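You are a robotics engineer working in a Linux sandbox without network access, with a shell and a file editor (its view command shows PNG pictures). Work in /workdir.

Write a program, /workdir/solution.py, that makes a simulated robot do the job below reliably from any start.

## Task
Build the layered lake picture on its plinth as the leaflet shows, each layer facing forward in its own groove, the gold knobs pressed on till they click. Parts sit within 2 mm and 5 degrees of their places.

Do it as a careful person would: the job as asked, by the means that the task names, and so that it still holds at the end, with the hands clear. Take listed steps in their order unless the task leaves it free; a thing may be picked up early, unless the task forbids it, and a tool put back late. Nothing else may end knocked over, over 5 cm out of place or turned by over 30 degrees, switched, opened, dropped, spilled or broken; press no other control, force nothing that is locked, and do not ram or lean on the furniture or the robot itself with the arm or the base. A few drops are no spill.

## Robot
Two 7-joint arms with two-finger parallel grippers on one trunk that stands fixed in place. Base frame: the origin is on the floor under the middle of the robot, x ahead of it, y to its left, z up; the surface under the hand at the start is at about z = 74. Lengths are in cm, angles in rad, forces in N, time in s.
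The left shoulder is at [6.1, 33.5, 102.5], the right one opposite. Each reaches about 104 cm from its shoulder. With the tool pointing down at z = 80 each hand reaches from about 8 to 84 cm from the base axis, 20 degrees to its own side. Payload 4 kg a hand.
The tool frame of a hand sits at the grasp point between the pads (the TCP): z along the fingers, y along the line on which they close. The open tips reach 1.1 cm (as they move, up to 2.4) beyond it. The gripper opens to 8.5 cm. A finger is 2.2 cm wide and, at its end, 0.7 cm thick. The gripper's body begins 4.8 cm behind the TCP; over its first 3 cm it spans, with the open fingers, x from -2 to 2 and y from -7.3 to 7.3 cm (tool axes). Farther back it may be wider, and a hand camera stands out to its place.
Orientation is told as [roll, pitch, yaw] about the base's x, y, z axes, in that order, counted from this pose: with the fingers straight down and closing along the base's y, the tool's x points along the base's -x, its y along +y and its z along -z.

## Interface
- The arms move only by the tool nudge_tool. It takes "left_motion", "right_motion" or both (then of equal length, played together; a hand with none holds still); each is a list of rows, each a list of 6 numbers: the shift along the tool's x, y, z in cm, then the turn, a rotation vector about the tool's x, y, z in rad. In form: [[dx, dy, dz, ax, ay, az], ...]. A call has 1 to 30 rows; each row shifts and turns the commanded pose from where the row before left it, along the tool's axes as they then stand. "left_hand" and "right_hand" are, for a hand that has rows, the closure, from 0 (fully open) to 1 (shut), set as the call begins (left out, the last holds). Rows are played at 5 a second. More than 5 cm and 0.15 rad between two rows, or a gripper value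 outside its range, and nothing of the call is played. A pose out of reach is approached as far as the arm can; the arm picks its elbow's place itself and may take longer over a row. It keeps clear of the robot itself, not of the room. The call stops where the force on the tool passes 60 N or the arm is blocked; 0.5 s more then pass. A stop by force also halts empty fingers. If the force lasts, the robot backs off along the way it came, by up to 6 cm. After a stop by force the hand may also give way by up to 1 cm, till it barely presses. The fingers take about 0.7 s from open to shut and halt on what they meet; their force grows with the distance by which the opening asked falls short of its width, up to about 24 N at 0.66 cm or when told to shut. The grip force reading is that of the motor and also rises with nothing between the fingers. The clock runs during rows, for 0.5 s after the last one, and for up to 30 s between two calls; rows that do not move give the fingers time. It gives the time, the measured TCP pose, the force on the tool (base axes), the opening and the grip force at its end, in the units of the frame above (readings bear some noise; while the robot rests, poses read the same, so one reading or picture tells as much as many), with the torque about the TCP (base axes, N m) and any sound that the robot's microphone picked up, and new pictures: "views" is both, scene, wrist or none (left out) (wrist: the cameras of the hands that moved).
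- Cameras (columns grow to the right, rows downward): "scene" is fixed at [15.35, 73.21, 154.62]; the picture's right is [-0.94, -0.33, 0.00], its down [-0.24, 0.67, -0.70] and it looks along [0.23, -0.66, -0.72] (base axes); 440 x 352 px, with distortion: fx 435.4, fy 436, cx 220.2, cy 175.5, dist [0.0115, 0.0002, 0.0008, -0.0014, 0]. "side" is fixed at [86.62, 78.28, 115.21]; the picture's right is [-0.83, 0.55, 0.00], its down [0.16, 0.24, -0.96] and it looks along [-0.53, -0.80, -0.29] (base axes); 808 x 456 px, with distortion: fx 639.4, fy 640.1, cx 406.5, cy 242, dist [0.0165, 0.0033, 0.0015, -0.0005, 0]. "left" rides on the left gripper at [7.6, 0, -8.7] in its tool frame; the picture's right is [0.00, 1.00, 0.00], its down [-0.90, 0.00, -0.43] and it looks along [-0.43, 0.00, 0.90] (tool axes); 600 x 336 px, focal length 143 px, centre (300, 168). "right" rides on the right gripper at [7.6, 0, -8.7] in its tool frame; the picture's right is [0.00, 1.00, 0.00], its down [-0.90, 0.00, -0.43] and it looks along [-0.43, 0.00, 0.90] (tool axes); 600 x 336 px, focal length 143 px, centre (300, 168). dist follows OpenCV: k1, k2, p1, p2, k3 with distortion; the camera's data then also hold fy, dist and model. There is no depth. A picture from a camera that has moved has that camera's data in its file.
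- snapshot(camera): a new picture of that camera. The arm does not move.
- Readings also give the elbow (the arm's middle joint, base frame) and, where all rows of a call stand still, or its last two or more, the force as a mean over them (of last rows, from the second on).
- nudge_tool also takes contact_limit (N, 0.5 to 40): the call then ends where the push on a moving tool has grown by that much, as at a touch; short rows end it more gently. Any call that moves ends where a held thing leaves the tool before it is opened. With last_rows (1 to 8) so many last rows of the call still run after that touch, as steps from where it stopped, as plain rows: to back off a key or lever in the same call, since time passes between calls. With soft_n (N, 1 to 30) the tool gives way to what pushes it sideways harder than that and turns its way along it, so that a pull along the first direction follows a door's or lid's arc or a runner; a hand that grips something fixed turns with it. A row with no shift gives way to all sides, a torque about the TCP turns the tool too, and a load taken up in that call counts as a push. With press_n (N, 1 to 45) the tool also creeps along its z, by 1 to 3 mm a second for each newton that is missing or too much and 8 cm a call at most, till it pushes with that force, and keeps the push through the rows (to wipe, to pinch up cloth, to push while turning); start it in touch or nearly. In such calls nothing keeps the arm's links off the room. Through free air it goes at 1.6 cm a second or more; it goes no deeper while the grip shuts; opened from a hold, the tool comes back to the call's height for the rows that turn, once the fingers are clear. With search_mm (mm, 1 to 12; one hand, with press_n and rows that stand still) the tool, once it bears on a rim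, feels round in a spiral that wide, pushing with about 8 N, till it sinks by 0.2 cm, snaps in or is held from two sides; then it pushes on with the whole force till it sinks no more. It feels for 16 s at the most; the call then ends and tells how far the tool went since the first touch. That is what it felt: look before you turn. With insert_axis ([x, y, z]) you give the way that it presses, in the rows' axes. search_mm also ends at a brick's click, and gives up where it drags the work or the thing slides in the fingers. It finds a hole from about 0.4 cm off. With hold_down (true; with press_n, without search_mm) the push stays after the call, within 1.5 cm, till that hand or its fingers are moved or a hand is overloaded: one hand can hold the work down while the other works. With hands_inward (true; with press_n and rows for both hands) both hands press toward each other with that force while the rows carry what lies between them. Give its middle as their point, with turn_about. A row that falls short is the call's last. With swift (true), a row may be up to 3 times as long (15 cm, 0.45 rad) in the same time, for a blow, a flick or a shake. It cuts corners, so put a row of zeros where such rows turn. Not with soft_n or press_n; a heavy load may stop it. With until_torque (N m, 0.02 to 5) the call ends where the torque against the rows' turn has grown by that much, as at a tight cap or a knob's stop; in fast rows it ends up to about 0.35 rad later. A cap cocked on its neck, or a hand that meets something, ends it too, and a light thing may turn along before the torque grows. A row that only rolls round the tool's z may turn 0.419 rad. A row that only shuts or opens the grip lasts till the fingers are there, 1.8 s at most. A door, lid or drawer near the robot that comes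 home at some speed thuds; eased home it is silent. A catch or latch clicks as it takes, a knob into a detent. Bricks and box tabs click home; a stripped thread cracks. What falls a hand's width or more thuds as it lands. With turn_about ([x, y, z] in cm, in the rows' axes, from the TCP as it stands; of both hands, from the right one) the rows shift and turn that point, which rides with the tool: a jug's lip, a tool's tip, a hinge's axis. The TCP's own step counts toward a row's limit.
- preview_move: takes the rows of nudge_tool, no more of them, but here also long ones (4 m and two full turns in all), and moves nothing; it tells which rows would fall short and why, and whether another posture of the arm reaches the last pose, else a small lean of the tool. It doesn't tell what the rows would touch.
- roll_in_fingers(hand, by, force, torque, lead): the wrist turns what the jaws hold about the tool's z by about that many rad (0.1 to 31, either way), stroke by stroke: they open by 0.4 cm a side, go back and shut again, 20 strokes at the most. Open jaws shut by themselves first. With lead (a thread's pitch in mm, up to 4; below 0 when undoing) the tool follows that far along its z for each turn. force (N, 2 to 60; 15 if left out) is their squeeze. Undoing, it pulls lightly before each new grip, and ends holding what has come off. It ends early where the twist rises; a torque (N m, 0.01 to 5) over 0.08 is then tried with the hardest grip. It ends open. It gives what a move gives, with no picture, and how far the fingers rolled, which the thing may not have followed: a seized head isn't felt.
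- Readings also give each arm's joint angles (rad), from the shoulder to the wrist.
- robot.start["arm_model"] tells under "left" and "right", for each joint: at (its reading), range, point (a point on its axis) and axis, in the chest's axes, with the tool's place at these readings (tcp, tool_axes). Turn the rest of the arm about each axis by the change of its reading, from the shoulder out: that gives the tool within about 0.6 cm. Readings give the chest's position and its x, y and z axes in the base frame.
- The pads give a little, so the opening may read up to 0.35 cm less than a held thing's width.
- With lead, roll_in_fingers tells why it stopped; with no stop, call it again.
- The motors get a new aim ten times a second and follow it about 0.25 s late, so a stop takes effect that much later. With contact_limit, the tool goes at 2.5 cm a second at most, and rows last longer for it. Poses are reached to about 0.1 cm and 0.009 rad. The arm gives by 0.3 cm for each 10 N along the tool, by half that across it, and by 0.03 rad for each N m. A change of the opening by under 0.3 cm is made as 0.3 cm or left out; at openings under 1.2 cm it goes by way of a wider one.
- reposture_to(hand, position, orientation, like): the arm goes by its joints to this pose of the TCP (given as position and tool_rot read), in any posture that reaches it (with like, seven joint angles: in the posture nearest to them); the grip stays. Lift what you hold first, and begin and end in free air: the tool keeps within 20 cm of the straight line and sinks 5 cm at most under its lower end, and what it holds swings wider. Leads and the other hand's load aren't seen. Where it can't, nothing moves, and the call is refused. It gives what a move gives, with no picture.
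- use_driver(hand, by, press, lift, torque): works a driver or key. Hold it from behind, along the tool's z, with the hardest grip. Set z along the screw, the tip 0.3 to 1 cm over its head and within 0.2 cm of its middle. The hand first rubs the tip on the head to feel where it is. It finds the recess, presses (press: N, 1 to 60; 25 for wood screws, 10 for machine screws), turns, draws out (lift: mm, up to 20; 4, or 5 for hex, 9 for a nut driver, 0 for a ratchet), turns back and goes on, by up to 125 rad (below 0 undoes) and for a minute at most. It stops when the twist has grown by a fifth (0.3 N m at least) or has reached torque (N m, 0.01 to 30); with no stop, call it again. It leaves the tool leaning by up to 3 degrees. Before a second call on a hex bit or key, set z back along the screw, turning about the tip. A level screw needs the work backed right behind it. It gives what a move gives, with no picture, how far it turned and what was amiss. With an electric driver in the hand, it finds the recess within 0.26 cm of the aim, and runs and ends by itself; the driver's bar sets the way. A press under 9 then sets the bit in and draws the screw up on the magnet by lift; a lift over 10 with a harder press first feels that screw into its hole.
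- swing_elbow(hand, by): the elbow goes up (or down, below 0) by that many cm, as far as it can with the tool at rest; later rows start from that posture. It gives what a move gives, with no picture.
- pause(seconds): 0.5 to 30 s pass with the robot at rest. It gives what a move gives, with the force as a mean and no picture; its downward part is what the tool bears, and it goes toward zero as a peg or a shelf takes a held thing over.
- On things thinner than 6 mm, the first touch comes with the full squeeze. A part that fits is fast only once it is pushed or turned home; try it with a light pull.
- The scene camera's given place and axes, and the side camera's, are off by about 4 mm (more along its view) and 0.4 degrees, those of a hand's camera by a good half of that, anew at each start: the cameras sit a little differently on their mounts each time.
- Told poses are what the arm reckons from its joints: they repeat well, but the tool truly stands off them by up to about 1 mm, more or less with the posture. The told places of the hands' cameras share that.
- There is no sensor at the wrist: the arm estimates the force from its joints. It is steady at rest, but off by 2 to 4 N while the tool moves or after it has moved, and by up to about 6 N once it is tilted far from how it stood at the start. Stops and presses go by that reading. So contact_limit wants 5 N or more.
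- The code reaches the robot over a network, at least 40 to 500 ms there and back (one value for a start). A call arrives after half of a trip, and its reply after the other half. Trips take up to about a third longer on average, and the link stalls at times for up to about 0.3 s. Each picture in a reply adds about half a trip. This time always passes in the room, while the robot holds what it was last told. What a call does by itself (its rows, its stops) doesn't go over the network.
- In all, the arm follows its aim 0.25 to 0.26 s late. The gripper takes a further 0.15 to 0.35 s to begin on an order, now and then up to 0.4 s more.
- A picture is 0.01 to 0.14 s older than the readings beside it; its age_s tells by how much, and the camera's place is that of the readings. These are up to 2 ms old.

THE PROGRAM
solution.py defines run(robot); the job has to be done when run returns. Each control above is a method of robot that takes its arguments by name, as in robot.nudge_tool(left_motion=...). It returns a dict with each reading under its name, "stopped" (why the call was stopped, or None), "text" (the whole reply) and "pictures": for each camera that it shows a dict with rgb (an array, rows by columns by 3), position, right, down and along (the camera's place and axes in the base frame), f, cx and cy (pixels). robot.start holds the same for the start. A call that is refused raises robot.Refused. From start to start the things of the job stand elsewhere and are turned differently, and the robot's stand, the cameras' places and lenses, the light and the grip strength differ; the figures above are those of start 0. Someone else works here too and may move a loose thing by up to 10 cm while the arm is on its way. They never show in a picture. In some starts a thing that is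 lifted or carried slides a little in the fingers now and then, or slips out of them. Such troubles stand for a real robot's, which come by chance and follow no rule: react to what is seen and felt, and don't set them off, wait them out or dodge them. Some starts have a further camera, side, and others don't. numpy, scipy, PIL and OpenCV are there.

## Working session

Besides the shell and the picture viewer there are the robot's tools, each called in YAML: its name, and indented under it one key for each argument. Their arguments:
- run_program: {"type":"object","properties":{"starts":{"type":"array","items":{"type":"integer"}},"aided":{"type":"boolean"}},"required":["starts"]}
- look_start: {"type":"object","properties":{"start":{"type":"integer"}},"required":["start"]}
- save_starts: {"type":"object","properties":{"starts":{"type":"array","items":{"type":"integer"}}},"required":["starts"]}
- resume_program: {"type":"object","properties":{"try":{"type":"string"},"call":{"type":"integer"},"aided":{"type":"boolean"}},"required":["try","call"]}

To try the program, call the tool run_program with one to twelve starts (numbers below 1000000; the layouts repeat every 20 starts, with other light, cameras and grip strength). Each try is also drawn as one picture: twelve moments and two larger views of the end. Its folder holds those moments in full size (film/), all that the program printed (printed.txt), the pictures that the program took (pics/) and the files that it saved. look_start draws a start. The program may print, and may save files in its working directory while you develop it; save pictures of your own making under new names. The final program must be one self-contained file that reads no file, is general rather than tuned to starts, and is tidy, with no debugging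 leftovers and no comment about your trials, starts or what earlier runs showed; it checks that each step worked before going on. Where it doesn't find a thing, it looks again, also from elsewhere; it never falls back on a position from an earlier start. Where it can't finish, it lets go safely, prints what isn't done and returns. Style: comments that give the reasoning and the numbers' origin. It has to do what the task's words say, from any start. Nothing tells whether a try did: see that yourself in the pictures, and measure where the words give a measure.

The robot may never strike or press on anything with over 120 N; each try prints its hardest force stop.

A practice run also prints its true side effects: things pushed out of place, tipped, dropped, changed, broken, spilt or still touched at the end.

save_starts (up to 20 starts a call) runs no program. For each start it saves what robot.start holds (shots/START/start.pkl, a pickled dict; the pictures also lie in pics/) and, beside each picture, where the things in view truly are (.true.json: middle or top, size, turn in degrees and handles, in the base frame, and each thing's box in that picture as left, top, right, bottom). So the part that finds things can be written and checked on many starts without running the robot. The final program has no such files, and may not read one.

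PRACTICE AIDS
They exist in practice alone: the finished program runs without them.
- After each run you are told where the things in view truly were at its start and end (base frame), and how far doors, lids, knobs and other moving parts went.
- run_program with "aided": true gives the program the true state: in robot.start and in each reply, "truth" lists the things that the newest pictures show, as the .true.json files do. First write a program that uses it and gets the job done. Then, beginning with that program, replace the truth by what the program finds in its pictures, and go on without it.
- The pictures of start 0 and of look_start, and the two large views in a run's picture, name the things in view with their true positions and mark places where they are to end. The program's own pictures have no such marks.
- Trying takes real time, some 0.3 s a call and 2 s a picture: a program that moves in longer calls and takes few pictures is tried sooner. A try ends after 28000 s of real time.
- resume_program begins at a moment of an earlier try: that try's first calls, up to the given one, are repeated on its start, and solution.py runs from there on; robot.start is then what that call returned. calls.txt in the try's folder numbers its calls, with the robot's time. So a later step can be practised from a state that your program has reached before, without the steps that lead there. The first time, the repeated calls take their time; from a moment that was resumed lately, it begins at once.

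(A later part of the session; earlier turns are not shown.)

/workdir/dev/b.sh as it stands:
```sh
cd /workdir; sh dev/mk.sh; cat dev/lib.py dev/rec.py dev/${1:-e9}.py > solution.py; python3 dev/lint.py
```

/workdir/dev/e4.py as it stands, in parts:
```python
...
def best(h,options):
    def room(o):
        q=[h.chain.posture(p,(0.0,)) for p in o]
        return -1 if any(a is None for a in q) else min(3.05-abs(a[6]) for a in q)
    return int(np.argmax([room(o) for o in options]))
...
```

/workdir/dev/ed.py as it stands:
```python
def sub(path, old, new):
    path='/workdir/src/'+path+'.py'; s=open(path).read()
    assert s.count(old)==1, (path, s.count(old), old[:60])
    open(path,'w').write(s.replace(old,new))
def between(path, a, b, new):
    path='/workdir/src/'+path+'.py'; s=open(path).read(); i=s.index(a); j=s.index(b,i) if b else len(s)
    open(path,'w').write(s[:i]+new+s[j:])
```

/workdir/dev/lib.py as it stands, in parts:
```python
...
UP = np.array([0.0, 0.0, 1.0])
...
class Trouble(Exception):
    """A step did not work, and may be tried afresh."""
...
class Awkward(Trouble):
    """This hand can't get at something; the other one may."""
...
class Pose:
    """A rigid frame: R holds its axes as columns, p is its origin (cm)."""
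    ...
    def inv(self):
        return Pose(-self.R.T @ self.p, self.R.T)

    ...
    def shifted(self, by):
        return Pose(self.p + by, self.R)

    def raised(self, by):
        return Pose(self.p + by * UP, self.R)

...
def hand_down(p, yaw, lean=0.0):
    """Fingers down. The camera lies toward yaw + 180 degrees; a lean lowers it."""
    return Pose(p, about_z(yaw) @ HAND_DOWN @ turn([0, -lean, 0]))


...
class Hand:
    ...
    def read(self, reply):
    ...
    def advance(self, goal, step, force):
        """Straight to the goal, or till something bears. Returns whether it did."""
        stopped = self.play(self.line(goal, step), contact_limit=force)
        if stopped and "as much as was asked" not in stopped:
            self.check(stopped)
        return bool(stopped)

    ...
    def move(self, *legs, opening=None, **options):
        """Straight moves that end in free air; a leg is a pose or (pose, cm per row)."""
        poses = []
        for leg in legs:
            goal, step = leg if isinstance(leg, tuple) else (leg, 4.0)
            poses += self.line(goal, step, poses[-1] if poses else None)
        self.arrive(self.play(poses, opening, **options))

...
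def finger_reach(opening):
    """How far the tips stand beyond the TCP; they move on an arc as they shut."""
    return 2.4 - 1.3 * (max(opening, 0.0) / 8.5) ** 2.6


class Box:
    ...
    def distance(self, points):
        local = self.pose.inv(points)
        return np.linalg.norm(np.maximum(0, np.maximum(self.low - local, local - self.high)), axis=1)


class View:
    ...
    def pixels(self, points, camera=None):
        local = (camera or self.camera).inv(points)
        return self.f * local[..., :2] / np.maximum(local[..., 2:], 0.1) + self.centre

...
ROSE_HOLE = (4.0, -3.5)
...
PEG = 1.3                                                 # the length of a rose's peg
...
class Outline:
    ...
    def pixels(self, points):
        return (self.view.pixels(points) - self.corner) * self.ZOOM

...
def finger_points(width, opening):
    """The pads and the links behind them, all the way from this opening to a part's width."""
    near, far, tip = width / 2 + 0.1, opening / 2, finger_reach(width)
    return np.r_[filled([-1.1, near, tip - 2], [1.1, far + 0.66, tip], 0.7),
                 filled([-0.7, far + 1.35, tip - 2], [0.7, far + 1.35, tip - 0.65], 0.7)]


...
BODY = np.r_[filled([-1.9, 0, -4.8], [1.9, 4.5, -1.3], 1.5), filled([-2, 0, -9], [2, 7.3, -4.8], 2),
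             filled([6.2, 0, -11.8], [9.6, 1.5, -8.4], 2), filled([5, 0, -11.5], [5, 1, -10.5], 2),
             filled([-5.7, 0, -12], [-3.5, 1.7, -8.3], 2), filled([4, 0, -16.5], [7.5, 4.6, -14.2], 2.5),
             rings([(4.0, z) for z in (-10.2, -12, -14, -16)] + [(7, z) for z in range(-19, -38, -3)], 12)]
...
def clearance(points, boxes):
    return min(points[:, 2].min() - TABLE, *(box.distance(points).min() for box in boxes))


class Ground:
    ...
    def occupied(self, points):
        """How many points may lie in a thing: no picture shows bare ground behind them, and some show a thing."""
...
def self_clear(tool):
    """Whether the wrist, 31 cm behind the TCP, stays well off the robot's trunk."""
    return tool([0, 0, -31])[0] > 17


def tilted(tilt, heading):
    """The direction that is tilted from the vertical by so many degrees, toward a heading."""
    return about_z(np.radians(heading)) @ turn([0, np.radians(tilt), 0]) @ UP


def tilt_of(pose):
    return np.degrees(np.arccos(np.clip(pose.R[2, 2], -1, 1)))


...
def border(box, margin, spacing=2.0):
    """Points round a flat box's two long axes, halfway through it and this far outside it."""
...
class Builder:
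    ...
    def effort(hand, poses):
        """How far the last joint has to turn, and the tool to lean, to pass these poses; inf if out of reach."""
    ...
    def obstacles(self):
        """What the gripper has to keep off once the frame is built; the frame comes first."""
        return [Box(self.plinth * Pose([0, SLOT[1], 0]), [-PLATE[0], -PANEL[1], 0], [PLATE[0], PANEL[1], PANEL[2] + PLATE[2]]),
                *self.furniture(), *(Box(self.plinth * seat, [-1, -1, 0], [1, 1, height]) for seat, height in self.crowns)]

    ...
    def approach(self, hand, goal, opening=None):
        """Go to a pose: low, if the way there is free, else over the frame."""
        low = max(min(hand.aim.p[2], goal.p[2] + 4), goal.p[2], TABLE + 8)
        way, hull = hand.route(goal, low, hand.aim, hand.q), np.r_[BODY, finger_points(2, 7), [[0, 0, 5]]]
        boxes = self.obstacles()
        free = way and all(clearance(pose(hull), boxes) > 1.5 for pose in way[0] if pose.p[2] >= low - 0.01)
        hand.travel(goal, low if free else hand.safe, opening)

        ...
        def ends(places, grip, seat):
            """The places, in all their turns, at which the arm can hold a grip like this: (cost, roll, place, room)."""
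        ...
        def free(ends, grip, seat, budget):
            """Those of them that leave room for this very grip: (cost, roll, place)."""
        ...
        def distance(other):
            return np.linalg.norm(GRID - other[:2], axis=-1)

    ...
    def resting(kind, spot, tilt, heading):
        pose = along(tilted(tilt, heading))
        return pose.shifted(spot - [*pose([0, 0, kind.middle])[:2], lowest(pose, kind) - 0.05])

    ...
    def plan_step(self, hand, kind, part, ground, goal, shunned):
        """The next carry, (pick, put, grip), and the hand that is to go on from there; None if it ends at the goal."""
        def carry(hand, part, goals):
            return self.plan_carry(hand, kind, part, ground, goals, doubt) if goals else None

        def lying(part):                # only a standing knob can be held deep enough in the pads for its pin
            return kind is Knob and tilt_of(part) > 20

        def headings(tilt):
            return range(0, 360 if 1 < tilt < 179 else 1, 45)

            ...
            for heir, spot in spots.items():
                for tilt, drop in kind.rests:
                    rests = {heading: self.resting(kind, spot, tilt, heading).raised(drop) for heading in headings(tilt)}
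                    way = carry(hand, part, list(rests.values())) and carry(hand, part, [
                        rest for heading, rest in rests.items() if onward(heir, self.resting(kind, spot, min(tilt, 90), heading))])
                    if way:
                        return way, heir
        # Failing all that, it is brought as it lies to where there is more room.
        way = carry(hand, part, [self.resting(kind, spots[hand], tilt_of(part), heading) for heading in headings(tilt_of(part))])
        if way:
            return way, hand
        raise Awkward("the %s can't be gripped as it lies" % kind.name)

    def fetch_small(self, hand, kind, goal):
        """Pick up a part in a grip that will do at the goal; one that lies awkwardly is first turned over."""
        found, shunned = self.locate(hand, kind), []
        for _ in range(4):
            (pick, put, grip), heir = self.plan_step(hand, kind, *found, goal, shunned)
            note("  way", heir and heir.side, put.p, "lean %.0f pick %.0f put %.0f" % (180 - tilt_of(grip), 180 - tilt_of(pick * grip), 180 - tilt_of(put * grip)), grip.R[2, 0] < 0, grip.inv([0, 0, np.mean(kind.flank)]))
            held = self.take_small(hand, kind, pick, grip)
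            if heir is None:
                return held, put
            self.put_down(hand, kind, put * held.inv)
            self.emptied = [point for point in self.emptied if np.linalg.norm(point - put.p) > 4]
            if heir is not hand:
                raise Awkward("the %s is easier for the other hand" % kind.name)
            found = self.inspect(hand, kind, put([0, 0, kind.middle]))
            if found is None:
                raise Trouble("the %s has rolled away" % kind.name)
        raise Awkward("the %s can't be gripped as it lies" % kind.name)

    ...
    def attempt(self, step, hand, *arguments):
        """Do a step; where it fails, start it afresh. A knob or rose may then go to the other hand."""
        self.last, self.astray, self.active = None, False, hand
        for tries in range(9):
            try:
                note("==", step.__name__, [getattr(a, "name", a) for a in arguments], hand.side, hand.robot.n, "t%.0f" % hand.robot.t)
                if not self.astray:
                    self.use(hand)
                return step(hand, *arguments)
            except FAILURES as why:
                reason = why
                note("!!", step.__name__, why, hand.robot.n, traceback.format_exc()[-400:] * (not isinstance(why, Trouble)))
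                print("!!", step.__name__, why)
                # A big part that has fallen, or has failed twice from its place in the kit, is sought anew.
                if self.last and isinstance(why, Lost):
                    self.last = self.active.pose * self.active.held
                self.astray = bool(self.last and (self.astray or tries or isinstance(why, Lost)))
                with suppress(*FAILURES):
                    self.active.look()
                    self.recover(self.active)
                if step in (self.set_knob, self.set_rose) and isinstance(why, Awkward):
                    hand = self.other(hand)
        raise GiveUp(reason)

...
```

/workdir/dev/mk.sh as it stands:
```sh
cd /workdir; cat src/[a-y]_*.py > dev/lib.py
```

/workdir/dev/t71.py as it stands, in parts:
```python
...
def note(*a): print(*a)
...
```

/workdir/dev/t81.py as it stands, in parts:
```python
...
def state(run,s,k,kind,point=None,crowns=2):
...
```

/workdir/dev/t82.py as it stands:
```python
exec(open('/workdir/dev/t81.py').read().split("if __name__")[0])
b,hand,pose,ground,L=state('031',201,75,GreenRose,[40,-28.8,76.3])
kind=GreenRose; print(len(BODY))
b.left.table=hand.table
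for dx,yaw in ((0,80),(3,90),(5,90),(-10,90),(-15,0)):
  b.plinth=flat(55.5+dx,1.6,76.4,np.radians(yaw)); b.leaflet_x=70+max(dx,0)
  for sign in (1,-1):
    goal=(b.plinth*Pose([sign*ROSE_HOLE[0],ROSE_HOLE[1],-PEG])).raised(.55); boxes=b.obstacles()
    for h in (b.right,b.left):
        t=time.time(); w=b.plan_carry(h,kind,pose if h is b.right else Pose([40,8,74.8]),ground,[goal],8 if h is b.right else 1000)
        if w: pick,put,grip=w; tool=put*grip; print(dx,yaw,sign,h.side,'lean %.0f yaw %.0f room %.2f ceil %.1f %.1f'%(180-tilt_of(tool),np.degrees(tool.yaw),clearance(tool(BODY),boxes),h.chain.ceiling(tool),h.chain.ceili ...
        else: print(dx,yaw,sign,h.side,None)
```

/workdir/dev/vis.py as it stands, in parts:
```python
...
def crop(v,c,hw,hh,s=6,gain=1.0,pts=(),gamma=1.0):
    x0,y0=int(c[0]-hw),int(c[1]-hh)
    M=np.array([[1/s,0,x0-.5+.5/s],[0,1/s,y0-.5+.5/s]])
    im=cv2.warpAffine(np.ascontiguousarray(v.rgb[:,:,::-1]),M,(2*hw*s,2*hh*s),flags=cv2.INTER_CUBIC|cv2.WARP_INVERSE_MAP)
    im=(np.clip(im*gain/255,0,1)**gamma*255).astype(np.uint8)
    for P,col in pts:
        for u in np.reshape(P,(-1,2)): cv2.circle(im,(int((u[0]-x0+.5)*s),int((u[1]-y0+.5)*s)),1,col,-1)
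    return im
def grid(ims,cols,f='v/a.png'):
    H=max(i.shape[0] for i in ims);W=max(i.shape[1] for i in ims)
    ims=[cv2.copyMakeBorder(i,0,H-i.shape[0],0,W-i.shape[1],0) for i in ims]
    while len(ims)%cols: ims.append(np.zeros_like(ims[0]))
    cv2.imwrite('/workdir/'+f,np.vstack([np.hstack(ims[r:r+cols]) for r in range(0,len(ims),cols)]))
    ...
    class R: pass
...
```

```bash
cd /workdir; cat > /tmp/ed2.py <<'EOF'
exec(open('/workdir/dev/ed.py').read())
sub('o_small', """        way = carry(hand, part, [self.resting(kind, spots[hand], tilt_of(part), heading) for heading in headings(tilt_of(part))])
        if way:
            return way, hand
        raise Awkward("the %s can't be gripped as it lies" % kind.name)
""", """        return carry(hand, part, [self.resting(kind, spots[hand], tilt_of(part), heading) for heading in headings(tilt_of(part))]), hand

    def plan_shove(self, hand, kind, part, ground):
        \"\"\"The first and last pose in which the shut fingers can push a part 7 cm toward the open.\"\"\"
        middle, boxes, options = part([0, 0, kind.middle]), self.obstacles(), []
        tips, top = finger_points(0, 0.2), part(kind.body)[:, 2].max()
        for heading in range(0, 360, 10):
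            way = tilted(90, heading)
            track = middle + np.outer(np.arange(8), way)
            # The boards' and the plinth's edges lie a little before the table's.
            if (clearance(track, boxes) < clearance(track[:1], boxes) - 0.15
                    or track[-1, 0] < min(self.board.p[0] - 13, middle[0])):
                continue
            room = min(clearance(track[-1:] + 6 * UP, boxes), 6) + min(boxes[2].distance(track[-1:])[0], 4)
            for side, lean, aside, depth in product((90, 270), np.arange(-0.75, 0.8, 0.25), (0, -0.6, 0.6), (0.9, 0.4)):
                tool = hand_down(middle, np.radians(heading + side), lean) * Pose([aside, 0, -finger_reach(0)])
                tool = tool.raised(top - depth - tool(tips)[:, 2].min())
                options.append((3 * abs(lean) + abs(aside) - 2 * depth - room, [tool.shifted(k * way) for k in (-3.6, -1, 2, 5)]))
        for _, poses in sorted(options, key=lambda option: option[0]):
            if (all(clearance(pose(tips), boxes) > 0.2 and clearance(pose(BODY), boxes) > 0.6 for pose in poses)
                    and ground.occupied(poses[0](tips)) < 8 and self_clear(poses[0]) and self.effort(hand, poses) < np.inf):
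                return poses[0], poses[-1]
        raise Awkward("the %s can't be gripped as it lies" % kind.name)

    def shove(self, hand, kind, part, ground):
        \"\"\"Free a part that lies too close to something to be gripped.\"\"\"
        first, last = self.plan_shove(hand, kind, part, ground)
        note("  shove", first.p, last.p, "lean %.0f" % (180 - tilt_of(first)))
        self.approach(hand, first.raised(4), 0)
        if not hand.advance(first, 0.4, 6):
            hand.advance(last, 0.4, 6)
        hand.move(hand.aim.shifted(0.1 * (first.p - last.p) + 4 * UP))
""")
sub('o_small', """            (pick, put, grip), heir = self.plan_step(hand, kind, *found, goal, shunned)
""", """            way, heir = self.plan_step(hand, kind, *found, goal, shunned)
            if way is None:
                self.shove(hand, kind, *found)
                raise Trouble("the %s can't be gripped as it lies" % kind.name)
            pick, put, grip = way
""")
sub('o_small', """The next carry, (pick, put, grip), and the hand that is to go on from there; None if it ends at the goal.""",
 """The next carry, if there is one, and the hand that is to go on from there (None if it ends at the goal).""")
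sub('o_small', "for tries in range(9):", "for tries in range(12):")
EOF
python3 /tmp/ed2.py; sh dev/b.sh
cat > dev/t90.py <<'EOF'
exec(open('/workdir/dev/t81.py').read().split("if __name__")[0])
for s,k,kind,pt,sign,cr in ((205,86,GreenRose,[30,-9.8,75],1,2),(205,90,GreenRose,[30,-9.8,75],1,2),(313,110,PinkRose,[41.8,16.7,75],-1,2)):
    b,hand,pose,ground,L=state('031',s,k,kind,pt)
    b.left.table=b.right.table=hand.table
    goal=(b.plinth*Pose([sign*ROSE_HOLE[0],ROSE_HOLE[1],-PEG])).raised(.55)
    print(s,hand.side,'in plinth frame',b.plinth.inv(pose([0,0,kind.middle])),'board x',b.board.p[0])
    t=time.time()
    try:
        a,c=b.plan_shove(hand,kind,pose,ground)
        print('  ',b.plinth.inv(a([0,0,2.4])),b.plinth.inv(c([0,0,2.4])),'lean %.0f'%(180-tilt_of(a)), b.plinth.R.T@a.R[:,2])
        moved=pose.shifted((c.p-a.p)*6.7/8.6)
        w,heir=b.plan_step(hand,kind,moved,ground,goal,[])
        if w: pick,put,grip=w; print('  way',heir and heir.side,put.p,'tilt put %.0f lean %.0f pick %.0f put %.0f'%(tilt_of(put),180-tilt_of(grip),180-tilt_of(pick*grip),180-tilt_of(put*grip)),grip.inv([0,0,2.05]))
        else: print('  none')
    except Trouble as e: print('  ',e)
    print('  %.1fs'%(time.time()-t))
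EOF
python3 dev/t90.py
```

```text
never used: ['TRUTH', 'os', 'run', 'truth']
unused in cue {'view'}
205 right in plinth frame [-9.88  4.01 -1.24] board x 39.0
   the green rose can't be gripped as it lies
  1.4s
205 left in plinth frame [-9.89  4.3  -1.24] board x 39.0
   [-9.53  7.92 -0.41] [-11.61  -0.43  -0.41] lean 29 [ 0.47 -0.12 -0.88]
  none
  113.6s
313 left in plinth frame [-5.3   6.34 -1.7 ] board x 39.9
   [-1.78  7.24 -1.47] [-10.33   6.34  -1.47] lean 29 [ 0.05 -0.48 -0.88]
  way right [ 37.49 -19.91  76.77] tilt put 102 lean 135 pick 45 put 33 [-0.8   0.    2.06]
  12.3s
```

```bash
cd /workdir; cat > dev/t91.py <<'EOF'
exec(open('/workdir/dev/t81.py').read().split("if __name__")[0])
b,hand,pose,ground,L=state('031',205,90,GreenRose,[30,-9.8,75])
ims=[]
for k in (88,89,90):
    v=L[k]['v']; ims.append(crop(v,v.pixels(pose.p),110,80,2,pts=[(v.pixels(b.board(border(([-14,-12.5,-.8],[14,12.5,0]),0,.5))),(0,0,255))]))
grid(ims,3); print(b.board.p,np.degrees(b.board.yaw), pose.p)
EOF
python3 dev/t91.py
```

```text
[ 39.  -23.5  74.8] 0.0 [28.55 -9.84 74.27]
```

View /workdir/v/a.png

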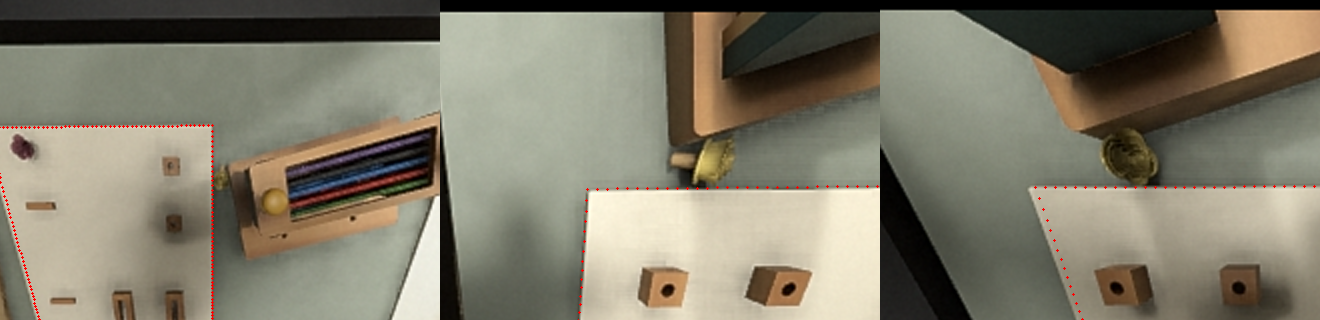

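```bash
cd /workdir; cat > /tmp/ed3.py <<'EOF'
exec(open('/workdir/dev/ed.py').read())
between('o_small', "    def plan_shove(", "        for _, poses in sorted(options", '''    def plan_shove(self, hand, kind, part, ground):
        """The first and the last pose in which the shut fingers can push a part toward the open."""
        middle, boxes, options = part([0, 0, kind.middle]), self.obstacles(), []
        tips, top = finger_points(0, 0.2), part(kind.body)[:, 2].max()
        for heading, length in product(range(0, 360, 10), (4.5, 7)):
            way = tilted(90, heading)
            track = middle + np.outer(np.linspace(0, length, 8), way)
            # The table ends some 21 cm before the boards' middle.
            if clearance(track, boxes) < clearance(track[:1], boxes) - 0.15 or track[-1, 0] < min(self.board.p[0] - 16, middle[0]):
                continue
            room = sum(min(box.distance(track[-1:])[0], 4) for box in boxes)
            for side, lean, aside, depth in product((90, 270), np.arange(-0.75, 0.8, 0.25), (0, -0.6, 0.6), (0.9, 0.4)):
                tool = hand_down(middle, np.radians(heading + side), lean) * Pose([aside, 0, -finger_reach(0)])
                tool = tool.raised(top - depth - tool(tips)[:, 2].min())
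                poses = [tool.shifted(k * way) for k in np.linspace(-3.6, length - 2, 4)]
                options.append((3 * abs(lean) + abs(aside) - 2 * depth - room, poses))
''')
EOF
python3 /tmp/ed3.py; sh dev/b.sh; sed -i 's/moved=pose.shifted((c.p-a.p)\*6.7\/8.6)/moved=pose.shifted((c.p-a.p)*(1-1.6\/np.linalg.norm(c.p-a.p))); print("  ->",moved([0,0,1.9]))/' dev/t90.py; timeout 500 python3 dev/t90.py
```

```text
never used: ['TRUTH', 'os', 'run', 'truth']
unused in cue {'view'}
205 right in plinth frame [-9.88  4.01 -1.24] board x 39.0
   the green rose can't be gripped as it lies
  2.8s
205 left in plinth frame [-9.89  4.3  -1.24] board x 39.0
   [-9.53  7.92 -0.41] [-11.61  -0.43  -0.41] lean 29 [ 0.47 -0.12 -0.88]
  -> [37.22 -9.84 75.16]
  none
  127.2s
313 left in plinth frame [-5.3   6.34 -1.7 ] board x 39.9
   [-1.78  7.24 -1.47] [-10.33   6.34  -1.47] lean 29 [ 0.05 -0.48 -0.88]
  -> [35.24 19.12 74.7 ]
  way right [ 37.49 -19.91  76.77] tilt put 102 lean 135 pick 45 put 33 [-0.8   0.    2.06]
  11.5s
```

```bash
cd /workdir; cat > /tmp/ed4.py <<'EOF'
exec(open('/workdir/dev/ed.py').read())
between('o_small', "            picks = ends([part], usual, False)", "                pairs = [", '''            picks = ends([part], usual, False)
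            puts = ends(goals, usual, seat) if any(free(picks, grip, False, best[0]) for _, grip in grips) else []
            for flaw, grip in grips:
                finishes = free(puts, grip, seat, best[0] - 8 * flaw)
                starts = free(picks, grip, False, best[0] - 8 * flaw - min(end[0] for end in finishes)) if finishes else []
''')
EOF
python3 /tmp/ed4.py; sh dev/b.sh; timeout 500 python3 dev/t90.py; time python3 dev/t82.py | head -8; mkdir -p bak/src_1150; cp src/* bak/src_1150/
```

```text
never used: ['TRUTH', 'os', 'run', 'truth']
unused in cue {'view'}
205 right in plinth frame [-9.88  4.01 -1.24] board x 39.0
   the green rose can't be gripped as it lies
  2.3s
205 left in plinth frame [-9.89  4.3  -1.24] board x 39.0
   [-9.53  7.92 -0.41] [-11.61  -0.43  -0.41] lean 29 [ 0.47 -0.12 -0.88]
  -> [37.22 -9.84 75.16]
  none
  27.5s
313 left in plinth frame [-5.3   6.34 -1.7 ] board x 39.9
   [-1.78  7.24 -1.47] [-10.33   6.34  -1.47] lean 29 [ 0.05 -0.48 -0.88]
  -> [35.24 19.12 74.7 ]
  way right [ 37.49 -19.91  76.77] tilt put 102 lean 135 pick 45 put 33 [-0.8   0.    2.06]
  13.6s
496
0 80 1 right lean 0 yaw 170 room 0.45 ceil 96.8 101.8 [0.8  0.   1.31] 2.0s
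0 80 1 left lean 8 yaw -10 room 0.43 ceil 99.1 96.7 [-0.8   0.    1.76] 2.2s
0 80 -1 right lean 15 yaw -10 room 1.23 ceil 95.3 99.8 [-0.4   0.    1.61] 2.5s
0 80 -1 left lean 8 yaw 170 room 0.45 ceil 93.7 96.9 [-0.    0.    1.76] 2.1s
3 90 1 right lean 0 yaw 180 room 0.45 ceil 89.3 94.8 [0.8  0.   1.31] 1.9s
3 90 1 left lean 8 yaw 180 room 0.45 ceil 97.1 100.0 [-0.    0.    1.76] 2.1s
3 90 -1 right lean 8 yaw 180 room 0.45 ceil 93.5 97.3 [-0.    0.    1.76] 2.2s
real	0m50.174s
user	0m49.837s
sys	0m0.492s
```

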